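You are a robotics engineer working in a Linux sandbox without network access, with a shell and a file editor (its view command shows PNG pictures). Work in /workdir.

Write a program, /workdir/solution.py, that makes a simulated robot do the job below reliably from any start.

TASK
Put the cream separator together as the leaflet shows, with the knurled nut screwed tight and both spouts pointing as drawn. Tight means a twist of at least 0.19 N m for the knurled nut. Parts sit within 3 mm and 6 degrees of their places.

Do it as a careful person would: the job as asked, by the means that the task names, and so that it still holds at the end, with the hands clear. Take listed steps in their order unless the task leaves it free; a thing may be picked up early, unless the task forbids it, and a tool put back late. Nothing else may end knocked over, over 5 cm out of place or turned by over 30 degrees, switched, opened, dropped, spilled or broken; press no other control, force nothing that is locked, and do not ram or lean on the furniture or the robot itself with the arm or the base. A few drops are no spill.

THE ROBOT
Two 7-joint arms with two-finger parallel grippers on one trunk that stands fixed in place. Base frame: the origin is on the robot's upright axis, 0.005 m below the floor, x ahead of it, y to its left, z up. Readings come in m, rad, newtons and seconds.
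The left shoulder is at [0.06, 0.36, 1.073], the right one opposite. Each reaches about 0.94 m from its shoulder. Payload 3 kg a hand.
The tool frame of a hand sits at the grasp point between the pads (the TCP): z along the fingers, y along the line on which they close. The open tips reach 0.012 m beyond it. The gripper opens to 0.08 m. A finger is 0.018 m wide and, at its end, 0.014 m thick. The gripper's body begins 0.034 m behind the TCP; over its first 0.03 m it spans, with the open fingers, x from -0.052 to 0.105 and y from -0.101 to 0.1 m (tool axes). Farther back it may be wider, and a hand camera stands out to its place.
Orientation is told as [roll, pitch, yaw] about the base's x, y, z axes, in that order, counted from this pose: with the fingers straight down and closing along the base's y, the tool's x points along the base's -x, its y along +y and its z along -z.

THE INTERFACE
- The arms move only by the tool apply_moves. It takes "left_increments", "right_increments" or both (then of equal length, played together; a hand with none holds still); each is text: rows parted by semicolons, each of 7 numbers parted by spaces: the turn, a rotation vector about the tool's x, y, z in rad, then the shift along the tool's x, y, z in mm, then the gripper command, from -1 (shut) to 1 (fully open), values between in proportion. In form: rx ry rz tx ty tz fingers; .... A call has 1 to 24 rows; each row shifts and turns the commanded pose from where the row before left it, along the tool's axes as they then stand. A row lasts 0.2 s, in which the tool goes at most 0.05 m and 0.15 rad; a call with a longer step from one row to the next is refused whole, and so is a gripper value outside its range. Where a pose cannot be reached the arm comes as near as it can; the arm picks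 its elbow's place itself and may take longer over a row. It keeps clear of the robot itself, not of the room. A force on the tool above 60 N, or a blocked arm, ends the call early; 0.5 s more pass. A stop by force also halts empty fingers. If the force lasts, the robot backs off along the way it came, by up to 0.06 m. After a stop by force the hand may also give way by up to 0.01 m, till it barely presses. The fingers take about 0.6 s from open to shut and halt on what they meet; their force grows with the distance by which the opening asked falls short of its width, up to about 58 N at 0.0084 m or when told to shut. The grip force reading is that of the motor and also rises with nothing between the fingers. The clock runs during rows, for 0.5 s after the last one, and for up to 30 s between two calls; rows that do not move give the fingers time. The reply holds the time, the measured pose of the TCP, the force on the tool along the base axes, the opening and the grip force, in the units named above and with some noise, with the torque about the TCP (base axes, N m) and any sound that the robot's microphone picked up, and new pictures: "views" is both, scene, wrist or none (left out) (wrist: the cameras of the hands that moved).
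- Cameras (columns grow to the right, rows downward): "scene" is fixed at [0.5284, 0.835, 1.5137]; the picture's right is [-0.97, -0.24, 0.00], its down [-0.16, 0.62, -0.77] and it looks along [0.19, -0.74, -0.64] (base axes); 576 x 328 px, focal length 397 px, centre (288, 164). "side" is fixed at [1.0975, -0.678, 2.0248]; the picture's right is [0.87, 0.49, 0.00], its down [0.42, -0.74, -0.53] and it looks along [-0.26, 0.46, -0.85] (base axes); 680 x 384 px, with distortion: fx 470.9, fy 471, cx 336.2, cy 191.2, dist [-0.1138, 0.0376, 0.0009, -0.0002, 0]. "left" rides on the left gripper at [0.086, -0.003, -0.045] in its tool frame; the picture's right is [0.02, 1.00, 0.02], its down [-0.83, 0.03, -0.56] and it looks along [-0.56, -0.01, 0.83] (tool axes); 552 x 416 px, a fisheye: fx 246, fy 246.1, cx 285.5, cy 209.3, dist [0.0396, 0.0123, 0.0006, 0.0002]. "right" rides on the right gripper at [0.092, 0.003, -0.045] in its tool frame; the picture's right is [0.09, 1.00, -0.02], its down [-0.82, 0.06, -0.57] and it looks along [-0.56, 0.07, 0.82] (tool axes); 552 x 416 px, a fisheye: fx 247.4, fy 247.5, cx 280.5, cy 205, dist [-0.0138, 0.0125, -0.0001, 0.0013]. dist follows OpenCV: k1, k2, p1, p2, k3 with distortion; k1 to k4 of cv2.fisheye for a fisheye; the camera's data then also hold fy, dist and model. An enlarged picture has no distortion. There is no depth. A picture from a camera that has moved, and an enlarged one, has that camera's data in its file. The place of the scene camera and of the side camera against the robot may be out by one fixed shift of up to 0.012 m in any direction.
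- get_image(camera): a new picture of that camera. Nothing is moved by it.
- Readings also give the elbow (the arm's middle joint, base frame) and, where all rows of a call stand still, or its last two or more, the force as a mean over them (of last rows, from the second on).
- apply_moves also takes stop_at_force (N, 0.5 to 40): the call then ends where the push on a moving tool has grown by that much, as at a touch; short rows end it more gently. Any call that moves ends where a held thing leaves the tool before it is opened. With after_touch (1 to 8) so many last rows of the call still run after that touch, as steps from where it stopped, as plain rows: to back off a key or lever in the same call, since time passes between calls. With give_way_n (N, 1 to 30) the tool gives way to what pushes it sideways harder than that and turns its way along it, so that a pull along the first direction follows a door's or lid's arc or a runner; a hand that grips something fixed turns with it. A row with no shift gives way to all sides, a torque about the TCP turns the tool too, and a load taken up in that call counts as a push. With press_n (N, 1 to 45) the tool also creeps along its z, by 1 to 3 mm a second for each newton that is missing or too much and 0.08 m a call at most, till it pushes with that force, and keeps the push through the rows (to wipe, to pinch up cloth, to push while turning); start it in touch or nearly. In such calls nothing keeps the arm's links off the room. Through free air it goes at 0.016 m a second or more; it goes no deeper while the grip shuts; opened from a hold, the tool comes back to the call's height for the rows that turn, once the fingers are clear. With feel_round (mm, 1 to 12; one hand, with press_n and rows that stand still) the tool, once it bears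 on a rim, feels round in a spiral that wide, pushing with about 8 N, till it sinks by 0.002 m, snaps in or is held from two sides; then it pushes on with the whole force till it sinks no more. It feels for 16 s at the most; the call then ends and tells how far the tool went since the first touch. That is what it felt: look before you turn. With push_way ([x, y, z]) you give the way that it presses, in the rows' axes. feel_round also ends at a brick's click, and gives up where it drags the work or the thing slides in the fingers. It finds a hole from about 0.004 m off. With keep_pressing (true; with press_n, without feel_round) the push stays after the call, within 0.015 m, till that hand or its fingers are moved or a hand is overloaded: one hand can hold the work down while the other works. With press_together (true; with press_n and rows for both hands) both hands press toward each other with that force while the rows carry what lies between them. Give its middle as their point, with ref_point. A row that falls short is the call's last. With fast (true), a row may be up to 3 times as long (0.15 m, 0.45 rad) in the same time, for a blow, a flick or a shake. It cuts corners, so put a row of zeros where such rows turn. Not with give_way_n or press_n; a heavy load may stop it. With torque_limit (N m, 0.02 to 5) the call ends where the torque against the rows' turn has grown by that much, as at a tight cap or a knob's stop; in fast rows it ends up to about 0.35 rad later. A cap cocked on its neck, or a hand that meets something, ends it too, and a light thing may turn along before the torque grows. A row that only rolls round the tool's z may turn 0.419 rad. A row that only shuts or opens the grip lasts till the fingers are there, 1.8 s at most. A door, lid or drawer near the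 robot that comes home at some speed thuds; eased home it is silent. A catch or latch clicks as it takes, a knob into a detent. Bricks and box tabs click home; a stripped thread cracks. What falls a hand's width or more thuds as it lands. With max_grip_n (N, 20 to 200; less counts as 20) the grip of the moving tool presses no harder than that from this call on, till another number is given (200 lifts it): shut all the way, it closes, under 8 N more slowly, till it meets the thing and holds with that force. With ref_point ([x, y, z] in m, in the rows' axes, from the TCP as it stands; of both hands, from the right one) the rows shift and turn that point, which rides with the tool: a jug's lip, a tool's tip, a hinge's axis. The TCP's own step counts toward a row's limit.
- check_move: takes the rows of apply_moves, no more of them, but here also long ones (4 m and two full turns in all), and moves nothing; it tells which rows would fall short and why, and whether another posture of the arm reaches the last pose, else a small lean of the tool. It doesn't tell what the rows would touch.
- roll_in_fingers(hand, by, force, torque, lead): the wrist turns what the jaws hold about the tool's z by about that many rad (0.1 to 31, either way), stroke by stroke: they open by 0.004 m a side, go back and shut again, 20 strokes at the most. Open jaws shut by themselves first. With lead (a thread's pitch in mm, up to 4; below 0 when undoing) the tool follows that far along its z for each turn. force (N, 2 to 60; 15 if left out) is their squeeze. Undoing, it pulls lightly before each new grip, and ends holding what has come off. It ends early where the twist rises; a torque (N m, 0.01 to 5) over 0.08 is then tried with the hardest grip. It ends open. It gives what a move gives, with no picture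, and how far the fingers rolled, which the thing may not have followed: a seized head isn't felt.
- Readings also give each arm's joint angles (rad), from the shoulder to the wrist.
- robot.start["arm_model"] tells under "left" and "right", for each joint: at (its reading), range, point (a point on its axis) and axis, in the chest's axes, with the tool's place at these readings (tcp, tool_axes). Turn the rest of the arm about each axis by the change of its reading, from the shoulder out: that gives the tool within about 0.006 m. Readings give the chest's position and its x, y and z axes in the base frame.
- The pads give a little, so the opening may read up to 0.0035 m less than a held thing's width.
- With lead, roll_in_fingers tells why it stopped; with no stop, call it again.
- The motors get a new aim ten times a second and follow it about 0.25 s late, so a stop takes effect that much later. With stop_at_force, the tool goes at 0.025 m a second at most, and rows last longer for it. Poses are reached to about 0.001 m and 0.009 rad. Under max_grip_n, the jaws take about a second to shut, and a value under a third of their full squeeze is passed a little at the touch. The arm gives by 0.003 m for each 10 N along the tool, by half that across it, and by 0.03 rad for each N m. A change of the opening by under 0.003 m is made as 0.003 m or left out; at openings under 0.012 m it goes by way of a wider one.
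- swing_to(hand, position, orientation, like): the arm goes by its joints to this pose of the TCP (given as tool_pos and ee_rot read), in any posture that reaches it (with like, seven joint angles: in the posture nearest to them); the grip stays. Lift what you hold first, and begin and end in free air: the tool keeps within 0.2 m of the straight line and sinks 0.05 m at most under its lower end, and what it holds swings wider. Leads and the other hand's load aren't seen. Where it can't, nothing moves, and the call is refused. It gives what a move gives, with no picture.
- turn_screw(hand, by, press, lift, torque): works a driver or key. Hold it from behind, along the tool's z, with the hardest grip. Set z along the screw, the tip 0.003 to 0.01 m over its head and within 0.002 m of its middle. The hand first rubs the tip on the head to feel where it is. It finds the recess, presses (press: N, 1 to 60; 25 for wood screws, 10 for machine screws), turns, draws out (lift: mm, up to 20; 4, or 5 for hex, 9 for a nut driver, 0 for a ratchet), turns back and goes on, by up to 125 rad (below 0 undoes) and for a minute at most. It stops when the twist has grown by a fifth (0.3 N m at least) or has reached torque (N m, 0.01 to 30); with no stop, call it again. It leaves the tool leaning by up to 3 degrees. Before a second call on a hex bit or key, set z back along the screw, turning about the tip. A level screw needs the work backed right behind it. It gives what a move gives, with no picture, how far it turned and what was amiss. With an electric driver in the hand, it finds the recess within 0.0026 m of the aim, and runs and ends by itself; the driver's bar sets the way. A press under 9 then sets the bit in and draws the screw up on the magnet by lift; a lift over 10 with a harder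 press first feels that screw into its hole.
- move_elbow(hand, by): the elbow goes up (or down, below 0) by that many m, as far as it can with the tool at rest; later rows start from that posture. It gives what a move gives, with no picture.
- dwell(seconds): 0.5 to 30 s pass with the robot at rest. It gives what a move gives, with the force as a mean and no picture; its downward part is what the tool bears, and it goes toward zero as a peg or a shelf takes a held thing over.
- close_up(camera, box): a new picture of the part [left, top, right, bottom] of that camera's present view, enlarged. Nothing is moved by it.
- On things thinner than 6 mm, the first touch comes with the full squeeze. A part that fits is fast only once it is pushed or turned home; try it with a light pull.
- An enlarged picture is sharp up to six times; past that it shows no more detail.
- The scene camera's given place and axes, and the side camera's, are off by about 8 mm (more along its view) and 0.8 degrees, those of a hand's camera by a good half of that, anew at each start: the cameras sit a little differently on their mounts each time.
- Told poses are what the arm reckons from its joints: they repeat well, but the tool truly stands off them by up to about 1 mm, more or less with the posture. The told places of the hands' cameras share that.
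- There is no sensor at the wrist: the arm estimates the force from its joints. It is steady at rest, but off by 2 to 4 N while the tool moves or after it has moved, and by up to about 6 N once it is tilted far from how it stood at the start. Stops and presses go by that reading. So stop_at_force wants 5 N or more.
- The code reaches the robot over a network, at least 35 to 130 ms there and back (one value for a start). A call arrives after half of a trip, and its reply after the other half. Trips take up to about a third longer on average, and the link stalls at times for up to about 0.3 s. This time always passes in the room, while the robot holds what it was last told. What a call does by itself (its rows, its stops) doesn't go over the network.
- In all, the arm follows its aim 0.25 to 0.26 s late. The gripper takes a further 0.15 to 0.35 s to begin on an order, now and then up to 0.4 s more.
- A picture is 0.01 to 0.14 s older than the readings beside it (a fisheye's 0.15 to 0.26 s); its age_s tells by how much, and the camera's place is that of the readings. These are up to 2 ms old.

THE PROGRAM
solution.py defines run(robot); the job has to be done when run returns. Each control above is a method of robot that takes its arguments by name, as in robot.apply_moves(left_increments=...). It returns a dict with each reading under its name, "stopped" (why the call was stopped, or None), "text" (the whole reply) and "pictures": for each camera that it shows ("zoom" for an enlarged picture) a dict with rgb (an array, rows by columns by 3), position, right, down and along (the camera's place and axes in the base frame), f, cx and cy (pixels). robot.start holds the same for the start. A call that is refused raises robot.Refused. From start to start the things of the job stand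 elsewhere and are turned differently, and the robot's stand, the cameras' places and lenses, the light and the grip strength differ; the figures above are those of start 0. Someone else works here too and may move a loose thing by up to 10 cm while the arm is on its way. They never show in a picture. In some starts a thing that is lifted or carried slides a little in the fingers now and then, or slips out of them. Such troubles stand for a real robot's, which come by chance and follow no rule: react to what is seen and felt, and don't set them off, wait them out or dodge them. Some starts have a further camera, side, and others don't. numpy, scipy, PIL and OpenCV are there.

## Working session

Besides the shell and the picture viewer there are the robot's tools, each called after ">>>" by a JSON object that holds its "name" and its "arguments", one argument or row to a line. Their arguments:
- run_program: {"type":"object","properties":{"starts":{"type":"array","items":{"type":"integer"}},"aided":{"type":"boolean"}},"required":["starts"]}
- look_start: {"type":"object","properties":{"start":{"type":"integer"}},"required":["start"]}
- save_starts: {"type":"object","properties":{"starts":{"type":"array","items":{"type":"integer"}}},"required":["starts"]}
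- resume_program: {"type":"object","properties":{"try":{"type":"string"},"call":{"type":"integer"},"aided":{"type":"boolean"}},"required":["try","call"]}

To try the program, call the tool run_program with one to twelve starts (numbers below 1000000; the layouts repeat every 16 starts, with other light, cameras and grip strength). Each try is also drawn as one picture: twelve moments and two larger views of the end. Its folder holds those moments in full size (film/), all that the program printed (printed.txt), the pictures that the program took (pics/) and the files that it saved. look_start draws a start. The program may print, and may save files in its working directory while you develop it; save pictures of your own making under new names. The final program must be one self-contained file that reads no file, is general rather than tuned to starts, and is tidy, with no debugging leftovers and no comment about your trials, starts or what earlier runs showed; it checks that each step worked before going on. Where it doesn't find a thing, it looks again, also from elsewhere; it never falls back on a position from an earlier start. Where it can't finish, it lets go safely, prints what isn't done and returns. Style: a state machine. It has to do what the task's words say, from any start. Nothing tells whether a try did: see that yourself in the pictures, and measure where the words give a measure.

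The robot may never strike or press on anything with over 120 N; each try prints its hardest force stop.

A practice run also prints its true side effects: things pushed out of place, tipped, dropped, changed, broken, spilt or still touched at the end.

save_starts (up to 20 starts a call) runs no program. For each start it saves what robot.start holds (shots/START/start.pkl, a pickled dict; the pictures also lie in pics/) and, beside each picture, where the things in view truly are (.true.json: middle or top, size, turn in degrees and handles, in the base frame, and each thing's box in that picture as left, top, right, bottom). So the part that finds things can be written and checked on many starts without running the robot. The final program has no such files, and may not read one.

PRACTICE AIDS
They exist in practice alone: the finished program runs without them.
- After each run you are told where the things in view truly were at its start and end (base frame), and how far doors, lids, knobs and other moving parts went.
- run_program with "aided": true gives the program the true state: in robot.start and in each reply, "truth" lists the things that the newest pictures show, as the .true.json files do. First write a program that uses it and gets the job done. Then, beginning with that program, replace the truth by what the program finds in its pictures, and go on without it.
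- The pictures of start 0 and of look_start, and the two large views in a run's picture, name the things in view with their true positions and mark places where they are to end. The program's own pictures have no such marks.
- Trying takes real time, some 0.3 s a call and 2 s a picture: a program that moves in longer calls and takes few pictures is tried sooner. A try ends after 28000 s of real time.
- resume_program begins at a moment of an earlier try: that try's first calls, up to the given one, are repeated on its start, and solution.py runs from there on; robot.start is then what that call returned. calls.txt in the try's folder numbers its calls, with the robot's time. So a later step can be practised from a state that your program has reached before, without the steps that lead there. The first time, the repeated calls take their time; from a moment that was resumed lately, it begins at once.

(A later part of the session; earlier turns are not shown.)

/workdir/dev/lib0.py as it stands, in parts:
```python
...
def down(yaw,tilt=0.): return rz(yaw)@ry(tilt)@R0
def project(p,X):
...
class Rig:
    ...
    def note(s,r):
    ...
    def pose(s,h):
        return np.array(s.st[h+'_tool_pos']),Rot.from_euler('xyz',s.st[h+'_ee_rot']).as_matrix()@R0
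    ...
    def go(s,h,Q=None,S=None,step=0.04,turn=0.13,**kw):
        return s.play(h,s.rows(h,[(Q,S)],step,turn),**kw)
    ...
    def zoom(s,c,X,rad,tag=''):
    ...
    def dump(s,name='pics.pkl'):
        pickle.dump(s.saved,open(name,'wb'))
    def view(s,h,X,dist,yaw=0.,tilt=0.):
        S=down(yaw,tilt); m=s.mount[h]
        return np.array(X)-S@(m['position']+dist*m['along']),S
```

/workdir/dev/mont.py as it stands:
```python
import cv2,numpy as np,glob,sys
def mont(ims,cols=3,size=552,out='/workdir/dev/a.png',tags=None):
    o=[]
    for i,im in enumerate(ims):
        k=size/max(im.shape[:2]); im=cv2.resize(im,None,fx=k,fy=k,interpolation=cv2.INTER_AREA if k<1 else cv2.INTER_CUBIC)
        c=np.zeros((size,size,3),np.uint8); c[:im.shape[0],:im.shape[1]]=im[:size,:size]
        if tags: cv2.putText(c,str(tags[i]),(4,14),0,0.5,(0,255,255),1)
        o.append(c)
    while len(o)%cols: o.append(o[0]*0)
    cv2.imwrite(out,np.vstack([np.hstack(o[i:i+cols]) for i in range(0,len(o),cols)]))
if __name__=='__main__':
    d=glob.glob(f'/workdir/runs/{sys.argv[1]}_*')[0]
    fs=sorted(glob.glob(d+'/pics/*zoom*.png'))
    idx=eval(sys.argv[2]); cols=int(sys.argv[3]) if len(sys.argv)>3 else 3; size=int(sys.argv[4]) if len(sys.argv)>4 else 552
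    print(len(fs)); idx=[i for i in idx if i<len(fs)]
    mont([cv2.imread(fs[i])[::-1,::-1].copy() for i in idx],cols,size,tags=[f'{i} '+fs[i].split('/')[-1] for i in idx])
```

>>> {"name": "run_program", "arguments": {
  "starts": [0,5],
  "aided": true
}}

```text
start 0: the program ran to its end; ended at 3 s after 4 calls; force stops 0; side effects: none; picture: runs/005_start0/film.png
truly, at the start (base frame, m): bowl bottom middle [0.596, 0.047, 0.782], turned -91.0 degrees; rubber ring middle [0.678, -0.29, 0.766]; cone disc middle [0.615, -0.208, 0.772], turned -163.0 degrees; cone disc middle [0.607, -0.282, 0.772], turned -16.0 degrees; cone disc middle [0.599, -0.357, 0.772], turned -140.0 degrees; cone disc middle [0.591, -0.431, 0.772], turned -45.0 degrees; top disc middle [0.686, -0.216, 0.778], turned -99.0 degrees; bowl hood middle [0.84, -0.152, 0.77], turned -92.0 degrees; milk spout middle [0.634, 0.315, 0.771], turned -94.0 degrees; cream spout middle [0.887, -0.294, 0.763], turned 75.0 degrees; float chamber middle [0.856, 0.061, 0.768], turned -142.0 degrees; float middle [0.578, 0.174, 0.76], turned -109.0 degrees; milk tank middle [0.849, 0.412, 0.784], turned -86.0 degrees; tap plug middle [0.648, -0.453, 0.796], turned -130.0 degrees; knurled nut middle [0.677, -0.378, 0.761], turned 103.0 degrees; drying board middle [0.639, -0.323, 0.763], turned -96.0 degrees
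truly, at the end (base frame, m): bowl bottom middle [0.596, 0.047, 0.782], turned -91.0 degrees; rubber ring middle [0.678, -0.29, 0.766]; cone disc middle [0.615, -0.208, 0.772], turned -163.0 degrees; cone disc middle [0.607, -0.282, 0.772], turned -16.0 degrees; cone disc middle [0.599, -0.357, 0.772], turned -140.0 degrees; cone disc middle [0.591, -0.431, 0.772], turned -45.0 degrees; top disc middle [0.686, -0.216, 0.778], turned -99.0 degrees; bowl hood middle [0.84, -0.152, 0.77], turned -92.0 degrees; milk spout middle [0.634, 0.315, 0.771], turned -94.0 degrees; cream spout middle [0.887, -0.294, 0.763], turned 75.0 degrees; float chamber middle [0.856, 0.061, 0.768], turned -142.0 degrees; float middle [0.578, 0.174, 0.76], turned -109.0 degrees; milk tank middle [0.849, 0.412, 0.784], turned -86.0 degrees; tap plug middle [0.648, -0.453, 0.796], turned -130.0 degrees; knurled nut middle [0.677, -0.378, 0.761], turned 103.0 degrees; drying board middle [0.639, -0.323, 0.763], turned -96.0 degrees
 t 1.4 [0.6405, 0.222, 1.1945] [-0.003, 0.414, -0.003] F [0.0, -2.1, 0.2] T [0.12, 0.07, -0.23] o 0.08 0.0 None
 t 3.3 [0.6455, -0.2829, 1.1917] [-0.003, 0.421, -0.002] F [-0.2, -0.4, 0.5] T [0.12, -0.02, 0.25] o 0.08 0.1 None

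start 5: the program ran to its end; ended at 5 s after 4 calls; force stops 0; side effects: none; picture: runs/005_start5/film.png
truly, at the start (base frame, m): bowl bottom middle [0.751, -0.285, 0.783], turned -137.0 degrees; rubber ring middle [0.551, -0.433, 0.768]; cone disc middle [0.496, -0.358, 0.774], turned -102.0 degrees; cone disc middle [0.489, -0.427, 0.774], turned -109.0 degrees; cone disc middle [0.482, -0.496, 0.774], turned -102.0 degrees; cone disc middle [0.475, -0.565, 0.774], turned 77.0 degrees; top disc middle [0.562, -0.364, 0.78], turned -168.0 degrees; bowl hood middle [0.592, -0.056, 0.772], turned -100.0 degrees; milk spout middle [0.66, 0.17, 0.773], turned -125.0 degrees; cream spout middle [0.781, -0.479, 0.766], turned 54.0 degrees; float chamber middle [0.844, 0.001, 0.77], turned -124.0 degrees; float middle [0.695, -0.008, 0.763], turned -90.0 degrees; milk tank middle [0.843, 0.18, 0.785], turned -91.0 degrees; tap plug middle [0.568, -0.562, 0.796], turned 147.0 degrees; knurled nut middle [0.54, -0.514, 0.764], turned -92.0 degrees; drying board middle [0.519, -0.465, 0.766], turned -96.0 degrees
truly, at the end (base frame, m): bowl bottom middle [0.751, -0.285, 0.783], turned -137.0 degrees; rubber ring middle [0.551, -0.433, 0.768]; cone disc middle [0.496, -0.358, 0.774], turned -102.0 degrees; cone disc middle [0.489, -0.427, 0.774], turned -109.0 degrees; cone disc middle [0.482, -0.496, 0.774], turned -102.0 degrees; cone disc middle [0.475, -0.565, 0.774], turned 77.0 degrees; top disc middle [0.562, -0.364, 0.78], turned -168.0 degrees; bowl hood middle [0.592, -0.056, 0.772], turned -100.0 degrees; milk spout middle [0.66, 0.17, 0.773], turned -125.0 degrees; cream spout middle [0.781, -0.479, 0.766], turned 54.0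 degrees; float chamber middle [0.844, 0.001, 0.77], turned -124.0 degrees; float middle [0.695, -0.008, 0.763], turned -90.0 degrees; milk tank middle [0.843, 0.18, 0.785], turned -91.0 degrees; tap plug middle [0.568, -0.562, 0.796], turned 147.0 degrees; knurled nut middle [0.54, -0.514, 0.764], turned -92.0 degrees
 t 2.3 [0.647, 0.2221, 1.1925] [-0.001, 0.422, -0.002] F [-0.8, 0.3, 1.2] T [-0.09, -0.2, 0.34] o 0.08 0.0 None
 t 4.6 [0.637, -0.2853, 1.1936] [-0.005, 0.419, 0.001] F [0.5, 2.1, 0.4] T [-0.17, -0.04, -0.07] o 0.08 0.2 None
```

```bash
cd /workdir; python3 - <<'E'
import sys,pickle,cv2,numpy as np
sys.path.insert(0,'dev')
from mont import mont
from lib0 import *
ims=[]
for s in (0,5):
    for p in pickle.load(open(f'runs/005_start{s}/pics.pkl','rb')):
        ims.append(p['rgb'][::-1,::-1,::-1].copy())
mont(ims,2,700)
E
```

```text
(no output)
```

View /workdir/dev/a.png

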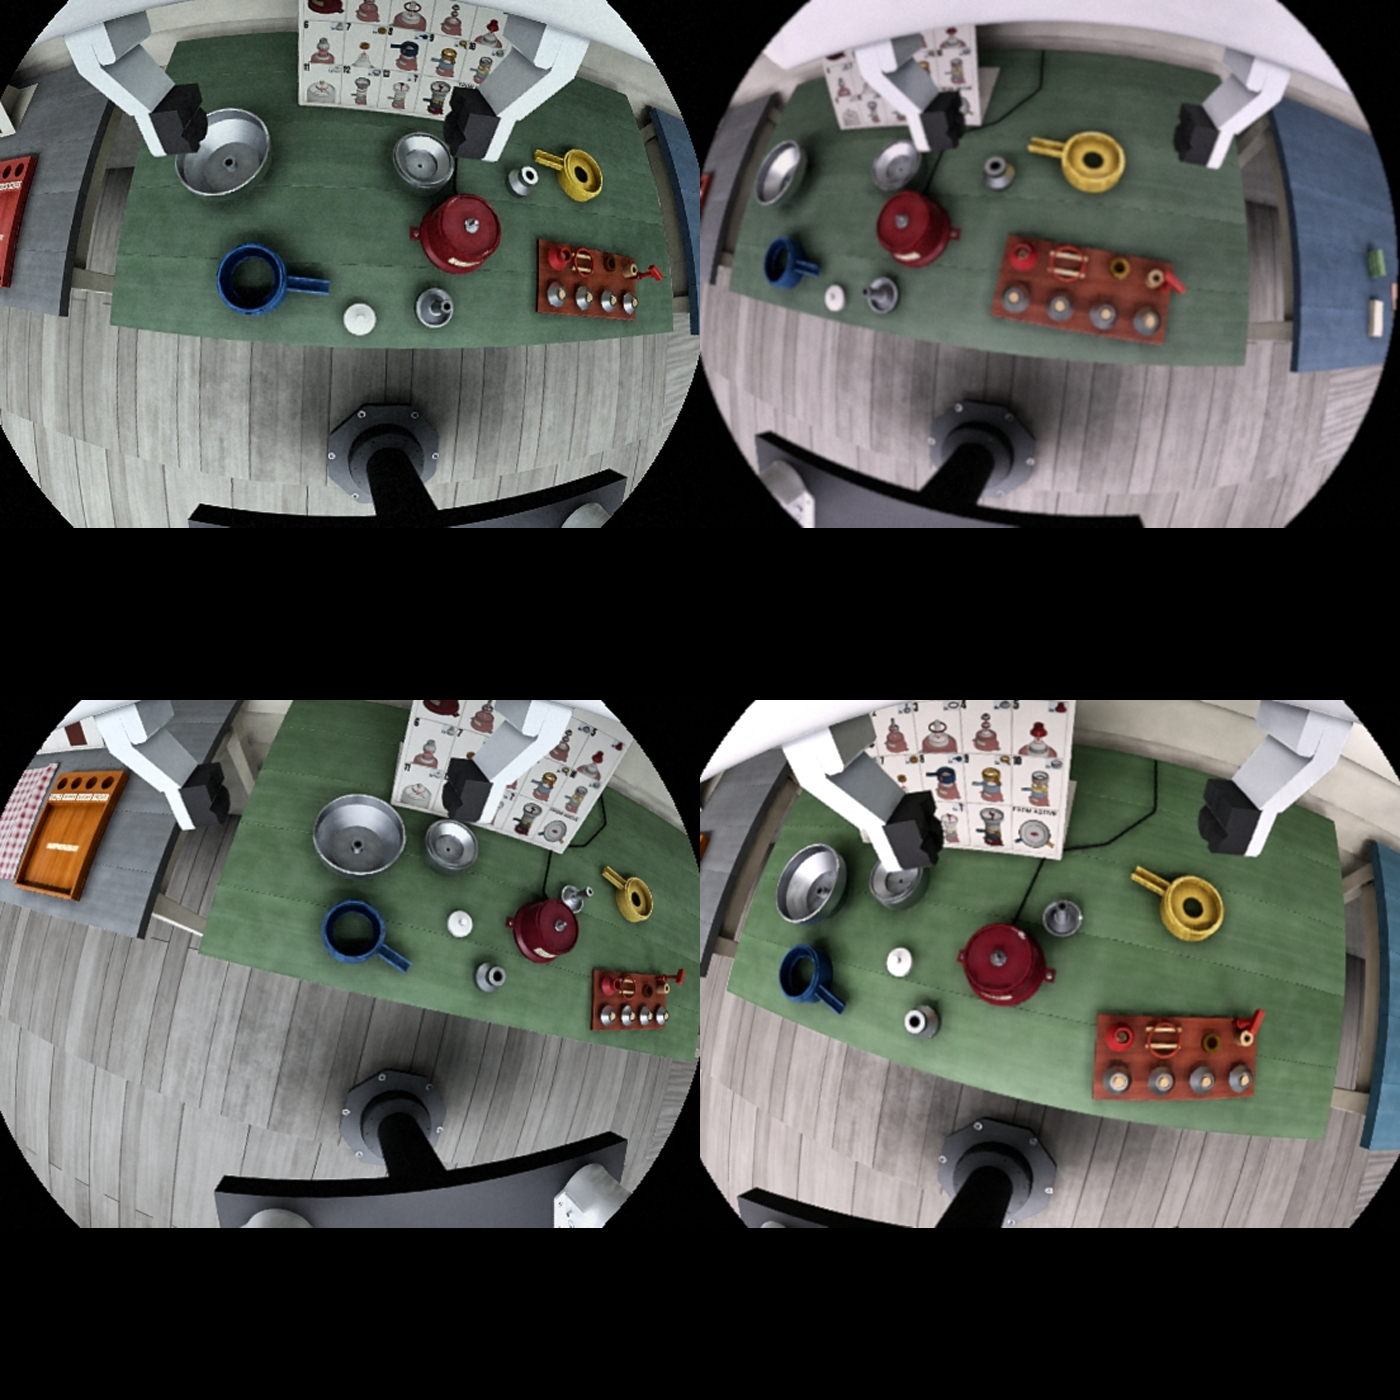

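```bash
cd /workdir; cat > dev/e3.py <<'E'
def rough_base(g,p):
    xs,ys=np.meshgrid(np.arange(0.55,0.85,0.003),np.arange(-0.3,0.2,0.003),indexing='ij')
    uv=project(p,np.stack([xs.ravel(),ys.ravel(),xs.ravel()*0+0.785],1)).astype(np.float32).reshape(*xs.shape,2)
    im=cv2.remap(p['rgb'],uv[...,0],uv[...,1],cv2.INTER_LINEAR).astype(float)
    m=(im[...,0]>1.6*im[...,1]+5)
    b=g.truth['drying board']; a=np.radians(b['yaw']); dx,dy=xs-b['centre'][0],ys-b['centre'][1]
    m&=~((abs(dx*np.cos(a)+dy*np.sin(a))<0.17)&(abs(-dx*np.sin(a)+dy*np.cos(a))<0.09))
    from scipy import ndimage as ni
    d=ni.distance_transform_edt(ni.binary_fill_holes(ni.binary_closing(m,iterations=2)))
    i=np.unravel_index(d.argmax(),d.shape); return np.array([xs[i],ys[i],g.truth['float']['foot_top_z'][0]])
def run(robot):
    g=Rig(robot); park={}
    for h,y in (('left',0.25),('right',-0.28)):
        S=down(0,0.35); P=np.array([0.58,y,1.27])-S@g.mount[h]['position']
        g.go(h,P,S); park[h]=(np.array([0.5,np.sign(y)*0.45,1.15]),down(0))
    for h in ('left','right'):
        r=g.note(robot.get_image(camera=h)); g.saved.append(dict(r['pictures'][h],cam=h,pose=g.pose(h),truth=r['truth'],tag='survey'))
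    B=rough_base(g,g.saved[-1]); print(B)
    for h in ('left','right'):
        o='left' if h=='right' else 'right'
        g.go(o,*park[o])
        X=B+[0,0,0.07]
        for yaw,tilt,d in ((0,0.3,0.3),(1.2,0,0.22),(0,0,0.2),(-1.2,0,0.22)):
            g.go(h,*g.view(h,X,d,yaw,tilt)); g.note(robot.dwell(seconds=0.5))
            g.zoom(h,X,0.1 if tilt else 0.075,'base')
        if h=='left':
            g.go(h,B+[0.08,0.1,0.33],down(0,-0.2)); g.note(robot.dwell(seconds=0.5))
            r=g.note(robot.get_image(camera=h)); g.saved.append(dict(r['pictures'][h],cam=h,pose=g.pose(h),truth=r['truth'],tag='leaf'))
            g.zoom(h,B+[0.3,0.08,0.06],0.14,'leafzoom')
    g.saved.append(dict(tag='mount',mount={h:{k:v for k,v in m.items() if k!='rgb'} for h,m in g.mount.items()},B=B))
    g.dump()
E
cat dev/lib0.py dev/e3.py > solution.py
```

```text
(no output)
```

>>> {"name": "run_program", "arguments": {
  "starts": [0,2,5,7,9,10],
  "aided": true
}}

```text
start 0: the program ran to its end; ended at 43 s after 34 calls; force stops 0; side effects: none; picture: runs/006_start0/film.png
truly, at the start (base frame, m): bowl bottom middle [0.596, 0.047, 0.782], turned -91.0 degrees; rubber ring middle [0.678, -0.29, 0.766]; cone disc middle [0.615, -0.208, 0.772], turned -163.0 degrees; cone disc middle [0.607, -0.282, 0.772], turned -16.0 degrees; cone disc middle [0.599, -0.357, 0.772], turned -140.0 degrees; cone disc middle [0.591, -0.431, 0.772], turned -45.0 degrees; top disc middle [0.686, -0.216, 0.778], turned -99.0 degrees; bowl hood middle [0.84, -0.152, 0.77], turned -92.0 degrees; milk spout middle [0.634, 0.315, 0.771], turned -94.0 degrees; cream spout middle [0.887, -0.294, 0.763], turned 75.0 degrees; float chamber middle [0.856, 0.061, 0.768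], turned -142.0 degrees; float middle [0.578, 0.174, 0.76], turned -109.0 degrees; milk tank middle [0.849, 0.412, 0.784], turned -86.0 degrees; tap plug middle [0.648, -0.453, 0.796], turned -130.0 degrees; knurled nut middle [0.677, -0.378, 0.761], turned 103.0 degrees; drying board middle [0.639, -0.323, 0.763], turned -96.0 degrees
truly, at the end (base frame, m): bowl bottom middle [0.596, 0.047, 0.782], turned -91.0 degrees; rubber ring middle [0.678, -0.29, 0.766]; cone disc middle [0.615, -0.208, 0.772], turned -163.0 degrees; cone disc middle [0.607, -0.282, 0.772], turned -16.0 degrees; cone disc middle [0.599, -0.357, 0.772], turned -140.0 degrees; cone disc middle [0.591, -0.431, 0.772], turned -45.0 degrees; top disc middle [0.686, -0.216, 0.778], turned -99.0 degrees; bowl hood middle [0.84, -0.152, 0.77], turned -92.0 degrees; milk spout middle [0.634, 0.315, 0.771], turned -94.0 degrees; cream spout middle [0.887, -0.294, 0.763], turned 75.0 degrees; float chamber middle [0.856, 0.061, 0.768], turned -142.0 degrees; float middle [0.578, 0.174, 0.76], turned -109.0 degrees; milk tank middle [0.849, 0.412, 0.784], turned -86.0 degrees; tap plug middle [0.648, -0.453, 0.796], turned -130.0 degrees; knurled nut middle [0.677, -0.378, 0.761], turned 103.0 degrees; drying board middle [0.639, -0.323, 0.763], turned -96.0 degrees
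[ 0.718 -0.018  0.745]

start 2: the program ran to its end; ended at 42 s after 34 calls; force stops 0; side effects: none; picture: runs/006_start2/film.png
truly, at the start (base frame, m): bowl bottom middle [0.832, -0.001, 0.786], turned -68.0 degrees; rubber ring middle [0.701, -0.127, 0.768]; cone disc middle [0.603, -0.076, 0.775], turned -106.0 degrees; cone disc middle [0.628, -0.152, 0.775], turned -73.0 degrees; cone disc middle [0.652, -0.229, 0.775], turned 9.0 degrees; cone disc middle [0.677, -0.305, 0.775], turned 77.0 degrees; top disc middle [0.677, -0.052, 0.782], turned 56.0 degrees; bowl hood middle [0.575, 0.141, 0.773], turned -101.0 degrees; milk spout middle [0.726, 0.514, 0.774], turned -84.0 degrees; cream spout middle [0.896, -0.234, 0.765], turned 132.0 degrees; float chamber middle [0.799, 0.225, 0.771], turned -120.0 degrees; float middle [0.663, 0.212, 0.762], turned -92.0 degrees; milk tank middle [0.573, 0.399, 0.788], turned -77.0 degrees; tap plug middle [0.746, -0.259, 0.801], turned 52.0 degrees; knurled nut middle [0.719, -0.214, 0.763], turned -35.0 degrees; drying board middle [0.677, -0.179, 0.766], turned -72.0 degrees
truly, at the end (base frame, m): bowl bottom middle [0.832, -0.001, 0.786], turned -68.0 degrees; rubber ring middle [0.701, -0.127, 0.768]; cone disc middle [0.603, -0.076, 0.775], turned -106.0 degrees; cone disc middle [0.628, -0.152, 0.775], turned -73.0 degrees; cone disc middle [0.652, -0.229, 0.775], turned 9.0 degrees; cone disc middle [0.677, -0.305, 0.775], turned 77.0 degrees; top disc middle [0.677, -0.052, 0.782], turned 56.0 degrees; bowl hood middle [0.575, 0.141, 0.773], turned -101.0 degrees; milk spout middle [0.726, 0.514, 0.774], turned -84.0 degrees; cream spout middle [0.896, -0.234, 0.765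], turned 132.0 degrees; float chamber middle [0.799, 0.225, 0.771], turned -120.0 degrees; float middle [0.663, 0.212, 0.762], turned -92.0 degrees; milk tank middle [0.573, 0.399, 0.788], turned -77.0 degrees; tap plug middle [0.746, -0.259, 0.801], turned 52.0 degrees; knurled nut middle [0.719, -0.214, 0.763], turned -35.0 degrees; drying board middle [0.677, -0.179, 0.766], turned -72.0 degrees
[0.688 0.072 0.746]

start 5: the program ran to its end; ended at 41 s after 34 calls; force stops 0; side effects: none; picture: runs/006_start5/film.png
truly, at the start (base frame, m): bowl bottom middle [0.751, -0.285, 0.783], turned -137.0 degrees; rubber ring middle [0.551, -0.433, 0.768]; cone disc middle [0.496, -0.358, 0.774], turned -102.0 degrees; cone disc middle [0.489, -0.427, 0.774], turned -109.0 degrees; cone disc middle [0.482, -0.496, 0.774], turned -102.0 degrees; cone disc middle [0.475, -0.565, 0.774], turned 77.0 degrees; top disc middle [0.562, -0.364, 0.78], turned -168.0 degrees; bowl hood middle [0.592, -0.056, 0.772], turned -100.0 degrees; milk spout middle [0.66, 0.17, 0.773], turned -125.0 degrees; cream spout middle [0.781, -0.479, 0.766], turned 54.0 degrees; float chamber middle [0.844, 0.001, 0.77], turned -124.0 degrees; float middle [0.695, -0.008, 0.763], turned -90.0 degrees; milk tank middle [0.843, 0.18, 0.785], turned -91.0 degrees; tap plug middle [0.568, -0.562, 0.796], turned 147.0 degrees; knurled nut middle [0.54, -0.514, 0.764], turned -92.0 degrees; drying board middle [0.519, -0.465, 0.766], turned -96.0 degrees
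truly, at the end (base frame, m): bowl bottom middle [0.751, -0.285, 0.783], turned -137.0 degrees; rubber ring middle [0.551, -0.433, 0.768]; cone disc middle [0.496, -0.358, 0.774], turned -102.0 degrees; cone disc middle [0.489, -0.427, 0.774], turned -109.0 degrees; cone disc middle [0.482, -0.496, 0.774], turned -102.0 degrees; cone disc middle [0.475, -0.565, 0.774], turned 77.0 degrees; top disc middle [0.562, -0.364, 0.78], turned -168.0 degrees; bowl hood middle [0.592, -0.056, 0.772], turned -100.0 degrees; milk spout middle [0.66, 0.17, 0.773], turned -125.0 degrees; cream spout middle [0.781, -0.479, 0.766], turned 54.0 degrees; float chamber middle [0.844, 0.001, 0.77], turned -124.0 degrees; float middle [0.695, -0.008, 0.763], turned -90.0 degrees; milk tank middle [0.843, 0.18, 0.785], turned -91.0 degrees; tap plug middle [0.568, -0.562, 0.796], turned 147.0 degrees; knurled nut middle [0.54, -0.514, 0.764], turned -92.0 degrees; leaflet middle [0.996, -0.111, 0.877], turned -103.0 degrees
[ 0.673 -0.201  0.749]

start 7: the program ran to its end; ended at 41 s after 34 calls; force stops 0; side effects: none; picture: runs/006_start7/film.png
truly, at the start (base frame, m): bowl bottom middle [0.856, -0.279, 0.773], turned -91.0 degrees; rubber ring middle [0.641, -0.308, 0.757]; cone disc middle [0.606, -0.215, 0.763], turned 157.0 degrees; cone disc middle [0.576, -0.282, 0.763], turned -141.0 degrees; cone disc middle [0.546, -0.35, 0.763], turned -33.0 degrees; cone disc middle [0.516, -0.417, 0.763], turned -132.0 degrees; top disc middle [0.671, -0.244, 0.77], turned -66.0 degrees; bowl hood middle [0.606, -0.052, 0.762], turned -117.0 degrees; milk spout middle [0.783, -0.438, 0.762], turned 112.0 degrees; cream spout middle [0.873, 0.263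, 0.755], turned 84.0 degrees; float chamber middle [0.865, 0.061, 0.76], turned -121.0 degrees; float middle [0.669, -0.008, 0.752], turned -122.0 degrees; milk tank middle [0.699, 0.189, 0.775], turned -105.0 degrees; tap plug middle [0.57, -0.43, 0.787], turned -61.0 degrees; knurled nut middle [0.621, -0.386, 0.753], turned 113.0 degrees; drying board middle [0.593, -0.331, 0.755], turned -114.0 degrees
truly, at the end (base frame, m): bowl bottom middle [0.856, -0.279, 0.773], turned -91.0 degrees; rubber ring middle [0.641, -0.308, 0.757]; cone disc middle [0.606, -0.215, 0.763], turned 157.0 degrees; cone disc middle [0.576, -0.282, 0.763], turned -141.0 degrees; cone disc middle [0.546, -0.35, 0.763], turned -33.0 degrees; cone disc middle [0.516, -0.417, 0.763], turned -132.0 degrees; top disc middle [0.671, -0.244, 0.77], turned -66.0 degrees; bowl hood middle [0.606, -0.052, 0.762], turned -117.0 degrees; milk spout middle [0.783, -0.438, 0.762], turned 112.0 degrees; cream spout middle [0.873, 0.263, 0.755], turned 84.0 degrees; float chamber middle [0.865, 0.061, 0.76], turned -121.0 degrees; float middle [0.669, -0.008, 0.752], turned -122.0 degrees; milk tank middle [0.699, 0.189, 0.775], turned -105.0 degrees; tap plug middle [0.57, -0.43, 0.787], turned -61.0 degrees; knurled nut middle [0.621, -0.386, 0.753], turned 113.0 degrees; drying board middle [0.593, -0.331, 0.755], turned -114.0 degrees
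[ 0.727 -0.138  0.737]

start 9: the program ran to its end; ended at 43 s after 34 calls; force stops 0; side effects: none; picture: runs/006_start9/film.png
truly, at the start (base frame, m): bowl bottom middle [0.849, -0.038, 0.774], turned -94.0 degrees; rubber ring middle [0.688, -0.114, 0.758]; cone disc middle [0.613, -0.05, 0.764], turned -71.0 degrees; cone disc middle [0.62, -0.123, 0.764], turned 57.0 degrees; cone disc middle [0.626, -0.196, 0.764], turned 57.0 degrees; cone disc middle [0.633, -0.27, 0.764], turned 153.0 degrees; top disc middle [0.684, -0.043, 0.77], turned -72.0 degrees; bowl hood middle [0.621, 0.169, 0.762], turned -90.0 degrees; milk spout middle [0.834, -0.167, 0.763], turned 152.0 degrees; cream spout middle [0.578, 0.435, 0.755], turned -94.0 degrees; float chamber middle [0.839, 0.165, 0.76], turned -107.0 degrees; float middle [0.643, 0.307, 0.752], turned -88.0 degrees; milk tank middle [0.765, 0.454, 0.776], turned -83.0 degrees; tap plug middle [0.701, -0.283, 0.788], turned 149.0 degrees; knurled nut middle [0.702, -0.174, 0.753], turned 42.0 degrees; drying board middle [0.658, -0.157, 0.756], turned -85.0 degrees
truly, at the end (base frame, m): bowl bottom middle [0.849, -0.038, 0.774], turned -94.0 degrees; rubber ring middle [0.688, -0.114, 0.758]; cone disc middle [0.613, -0.05, 0.764], turned -71.0 degrees; cone disc middle [0.62, -0.123, 0.764], turned 57.0 degrees; cone disc middle [0.626, -0.196, 0.764], turned 57.0 degrees; cone disc middle [0.633, -0.27, 0.764], turned 153.0 degrees; top disc middle [0.684, -0.043, 0.77], turned -72.0 degrees; bowl hood middle [0.621, 0.169, 0.762], turned -90.0 degrees; milk spout middle [0.834, -0.167, 0.763], turned 152.0 degrees; cream spout middle [0.578, 0.435, 0.755], turned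 -94.0 degrees; float chamber middle [0.839, 0.165, 0.76], turned -107.0 degrees; float middle [0.643, 0.307, 0.752], turned -88.0 degrees; milk tank middle [0.765, 0.454, 0.776], turned -83.0 degrees; tap plug middle [0.701, -0.283, 0.788], turned 149.0 degrees; knurled nut middle [0.702, -0.174, 0.753], turned 42.0 degrees; drying board middle [0.658, -0.157, 0.756], turned -85.0 degrees
[0.709 0.093 0.737]

start 10: the program ran to its end; ended at 38 s after 34 calls; force stops 0; side effects: none; picture: runs/006_start10/film.png
truly, at the start (base frame, m): bowl bottom middle [0.914, -0.177, 0.773], turned -136.0 degrees; rubber ring middle [0.701, -0.376, 0.756]; cone disc middle [0.618, -0.307, 0.763], turned -9.0 degrees; cone disc middle [0.626, -0.386, 0.763], turned 75.0 degrees; cone disc middle [0.634, -0.466, 0.763], turned 6.0 degrees; cone disc middle [0.641, -0.545, 0.763], turned 176.0 degrees; top disc middle [0.694, -0.299, 0.77], turned -160.0 degrees; bowl hood middle [0.636, -0.084, 0.761], turned -53.0 degrees; milk spout middle [0.834, -0.348, 0.762], turned -62.0 degrees; cream spout middle [0.665, 0.21, 0.753], turned 50.0 degrees; float chamber middle [0.857, 0.061, 0.758], turned -98.0 degrees; float middle [0.648, 0.007, 0.75], turned -95.0 degrees; milk tank middle [0.839, 0.226, 0.776], turned -80.0 degrees; tap plug middle [0.71, -0.559, 0.788], turned -43.0 degrees; knurled nut middle [0.692, -0.468, 0.751], turned -115.0 degrees; drying board middle [0.668, -0.422, 0.754], turned -84.0 degrees
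truly, at the end (base frame, m): bowl bottom middle [0.914, -0.177, 0.773], turned -136.0 degrees; rubber ring middle [0.701, -0.376, 0.756]; cone disc middle [0.618, -0.307, 0.763], turned -9.0 degrees; cone disc middle [0.626, -0.386, 0.763], turned 75.0 degrees; cone disc middle [0.634, -0.466, 0.763], turned 6.0 degrees; cone disc middle [0.641, -0.545, 0.763], turned 176.0 degrees; top disc middle [0.694, -0.299, 0.77], turned -160.0 degrees; bowl hood middle [0.636, -0.084, 0.761], turned -53.0 degrees; milk spout middle [0.834, -0.348, 0.762], turned -62.0 degrees; cream spout middle [0.665, 0.21, 0.753], turned 50.0 degrees; float chamber middle [0.857, 0.061, 0.758], turned -98.0 degrees; float middle [0.648, 0.007, 0.75], turned -95.0 degrees; milk tank middle [0.839, 0.226, 0.776], turned -80.0 degrees; tap plug middle [0.71, -0.559, 0.788], turned -43.0 degrees; knurled nut middle [0.692, -0.468, 0.751], turned -115.0 degrees; drying board middle [0.668, -0.422, 0.754], turned -84.0 degrees
[ 0.739 -0.132  0.734]
```

```bash
cd /workdir; python3 - <<'E'
import sys,pickle,cv2,numpy as np
sys.path.insert(0,'dev')
from mont import mont
ims=[];i2=[]
for s in (0,2,5,7,9,10):
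    L=pickle.load(open(f'runs/006_start{s}/pics.pkl','rb'))
    for p in L:
        if p['tag']=='leafzoom': ims.append(p['rgb'][::-1,::-1,::-1].copy()); print([t for t in p['truth'] if t['name']=='leaflet'])
    i2.append(L[2]['rgb'][::-1,::-1,::-1].copy())
mont(ims+i2,3,552)
E
```

```text
[{'name': 'leaflet', 'centre': [1.069, 0.094, 0.868], 'size': [0.39, 0.179, 0.247], 'yaw': -94.0, 'tilt': 0, 'foot_top_z': [0.745, 0.991]}]
[{'name': 'leaflet', 'centre': [1.055, 0.254, 0.877], 'size': [0.416, 0.191, 0.263], 'yaw': -76.0, 'tilt': 0, 'foot_top_z': [0.746, 1.009]}]
[{'name': 'leaflet', 'centre': [0.996, -0.111, 0.877], 'size': [0.405, 0.186, 0.256], 'yaw': -103.0, 'tilt': 0, 'foot_top_z': [0.749, 1.005]}]
[]
[{'name': 'leaflet', 'centre': [1.063, 0.145, 0.881], 'size': [0.453, 0.208, 0.286], 'yaw': -78.0, 'tilt': 0, 'foot_top_z': [0.737, 1.024]}]
[]
```

View /workdir/dev/a.png

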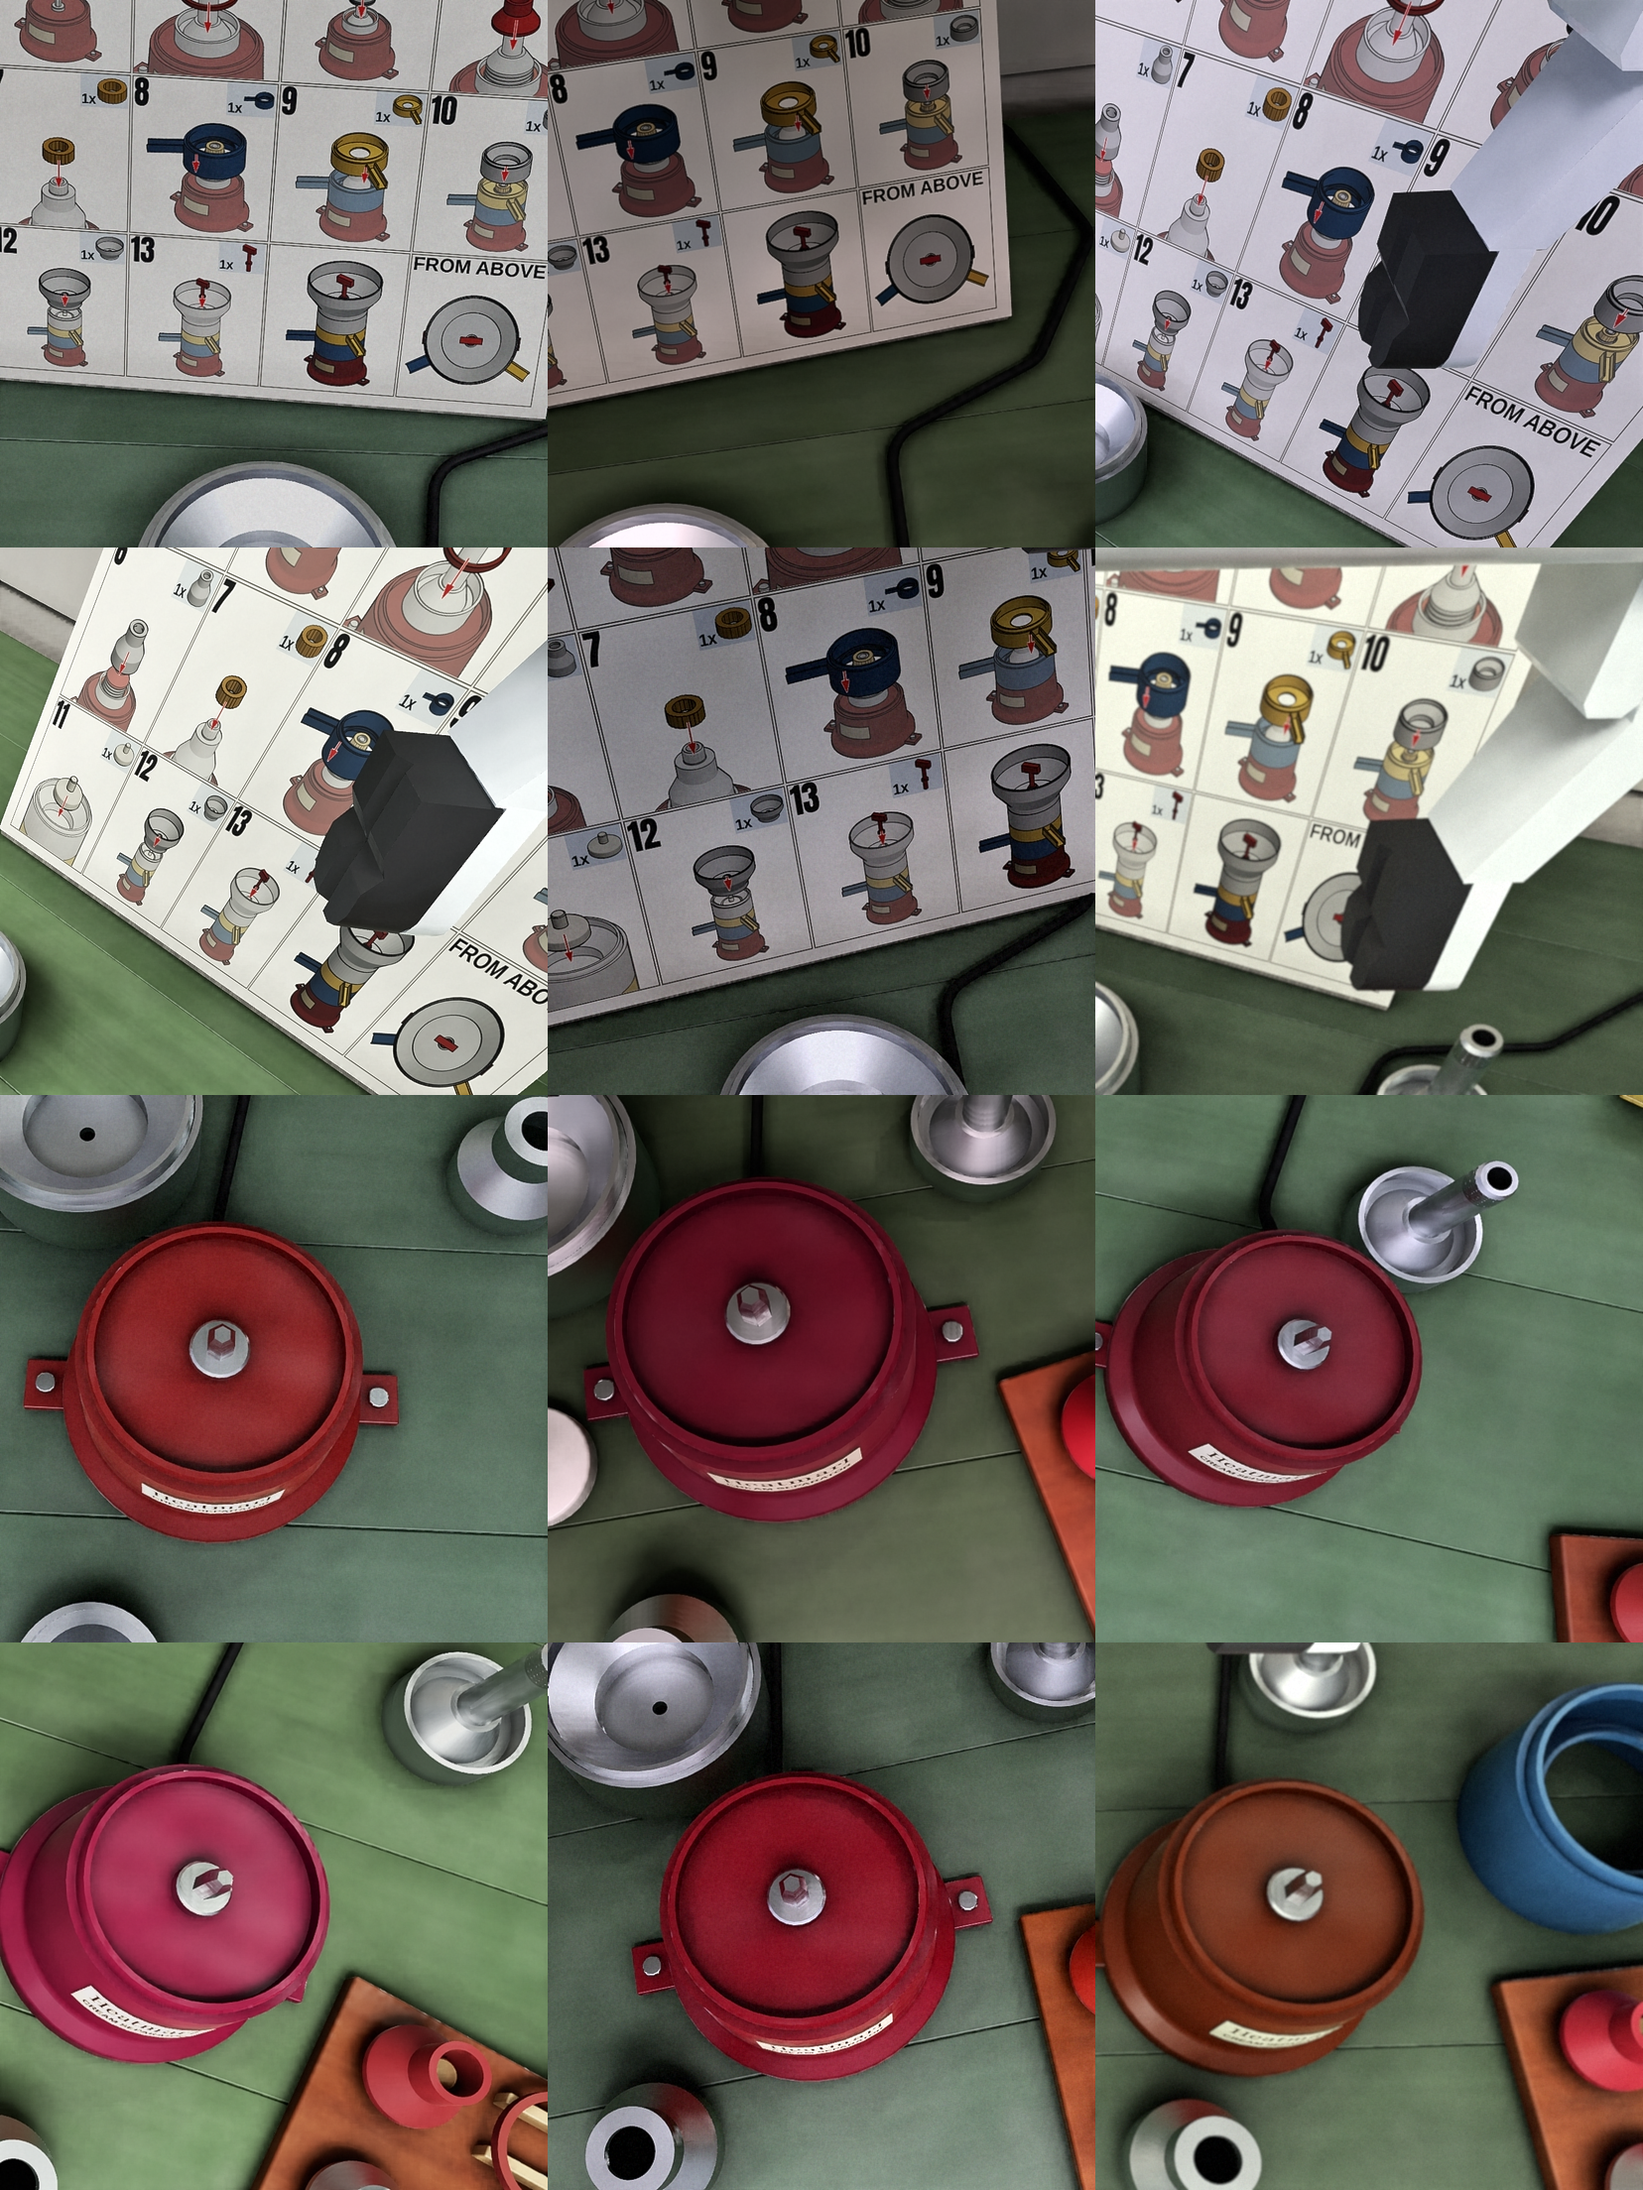

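```bash
cd /workdir; cat > dev/geo.py <<'E'
import sys,pickle,cv2,numpy as np
sys.path.insert(0,'/workdir/dev')
from lib0 import *
from mont import mont
from scipy import ndimage as ni
from scipy.optimize import least_squares
def corrected(p,c):
    """c: rotvec and shift in the camera's own axes"""
    A=np.stack([p['right'],p['down'],p['along']],1)
    B=A@Rot.from_rotvec(c[:3]).as_matrix()
    return dict(p,position=p['position']+A@c[3:],right=B[:,0],down=B[:,1],along=B[:,2])
def grads(p,sig=1.2):
    if 'g' not in p:
        im=cv2.GaussianBlur(np.sqrt(p['rgb'].astype(np.float32)+4),(0,0),sig)
        p['g']=(cv2.Sobel(im,-1,1,0)/8,cv2.Sobel(im,-1,0,1)/8)
    return p['g']
def samp(im,uv):
    sh=uv.shape[:-1]; uv=uv.reshape(-1,sh[-1],2).astype(np.float32)
    return cv2.remap(im,uv[...,0],uv[...,1],cv2.INTER_LINEAR).reshape(*sh,-1)
def circ(C,r,z,n=120):
    a=np.arange(n)*2*np.pi/n
    return C+np.stack([r*np.cos(a),r*np.sin(a),a*0+z],1),np.stack([-np.sin(a),np.cos(a),a*0],1)
def normals(p,X,T):
    uv=project(p,X); t=project(p,X+1e-4*T)-uv; t/=np.linalg.norm(t,axis=1)[:,None]
    return uv,np.stack([-t[:,1],t[:,0]],1)
def edges(p,X,T,w,thr=0.06):
    uv,n=normals(p,X,T); o=np.arange(-w,w+.01,.5); gx,gy=grads(p)
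    q=uv[:,None]+n[:,None]*o[None,:,None]
    e=np.linalg.norm(samp(gx,q)*n[:,None,:1]+samp(gy,q)*n[:,None,1:],axis=2)
    pk=(e[:,1:-1]>=e[:,:-2])&(e[:,1:-1]>e[:,2:])&(e[:,1:-1]>thr)
    sc=np.where(pk,e[:,1:-1]*np.exp(-(o[1:-1]/w)**2),0); i=sc.argmax(1)+1; k=np.arange(len(i))
    a,b,c=e[k,i-1],e[k,i],e[k,i+1]; d=o[i]+.25*(a-c)/(a-2*b+c-1e-9)
    return sc.max(1)>0,uv+n*d[:,None],n
def ray(p,uv):
    d=p['along']+p['right']*(uv[0]-p['cx'])/p['f']+p['down']*(uv[1]-p['cy'])/p['f']; return d/np.linalg.norm(d)
def rzmap(pics,C,rs,zs,n=90):
    out=np.zeros((len(zs),len(rs))); a=np.arange(n)*2*np.pi/n
    for p in pics:
        gx,gy=grads(p)
        for i,z in enumerate(zs):
            X=(C+np.stack([np.outer(rs,np.cos(a)),np.outer(rs,np.sin(a)),np.full((len(rs),n),z)],-1)).reshape(-1,3)
            T=np.tile(np.stack([-np.sin(a),np.cos(a),a*0],1),(len(rs),1))
            uv,nn=normals(p,X,T); uv=uv.reshape(len(rs),n,2); nn=nn.reshape(len(rs),n,2)
            f=lambda q:np.linalg.norm(samp(gx,q)*nn[...,:1]+samp(gy,q)*nn[...,1:],axis=-1)
            e=f(uv); e2=np.maximum(f(uv+1.5*nn),f(uv-1.5*nn))
            out[i]+=((e>e2)*e**2/(e**2+0.12**2)).mean(1)
    return out/len(pics)
def peaks(m,rs,zs,n=12):
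    mx=ni.maximum_filter(m,size=(15,7)); I=np.argwhere(m==mx); I=sorted(I,key=lambda i:-m[tuple(i)])[:n]
    return ' '.join('(%.1f,%.1f):%.2f'%(rs[j]*1e3,zs[i]*1e3,m[i,j]) for i,j in I)
def draw(p,pts,col=(0,255,255),im=None):
    im=p['rgb'][...,::-1].copy() if im is None else im
    for u,v in project(p,pts):
        if 0<=u<im.shape[1]-1 and 0<=v<im.shape[0]-1: im[int(round(v)),int(round(u))]=col
    return im
E
cat > dev/cal0.py <<'E'
from geo import *
L=pickle.load(open('/workdir/runs/006_start0/pics.pkl','rb'))
P=[p for p in L if p['tag']=='base']
for p in P: grads(p)
B=L[-1]['B']
# spindle blob triangulation
for h in ('left','right'):
    A=np.zeros((3,3));b=np.zeros(3)
    for p in P:
        if p['cam']!=h: continue
        im=p['rgb'].astype(float); m=(im[...,1]>0.7*im[...,0])&(im[...,0]>70); m[:190]=0;m[360:]=0;m[:,:190]=0;m[:,360:]=0
        v,u=np.nonzero(m); d=ray(p,((u.min()+u.max())/2,(v.min()+v.max())/2)); M=np.eye(3)-np.outer(d,d); A+=M; b+=M@p['position']
    print(h,np.linalg.solve(A,b))
mont([p['rgb'][::-1,::-1,::-1].copy() for p in P[1:4]+P[5:]],3,480)
E
cd dev; python3 cal0.py
```

```text
left [ 0.71518878 -0.01217465  0.83000658]
right [ 0.71680152 -0.00683557  0.83239307]
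```

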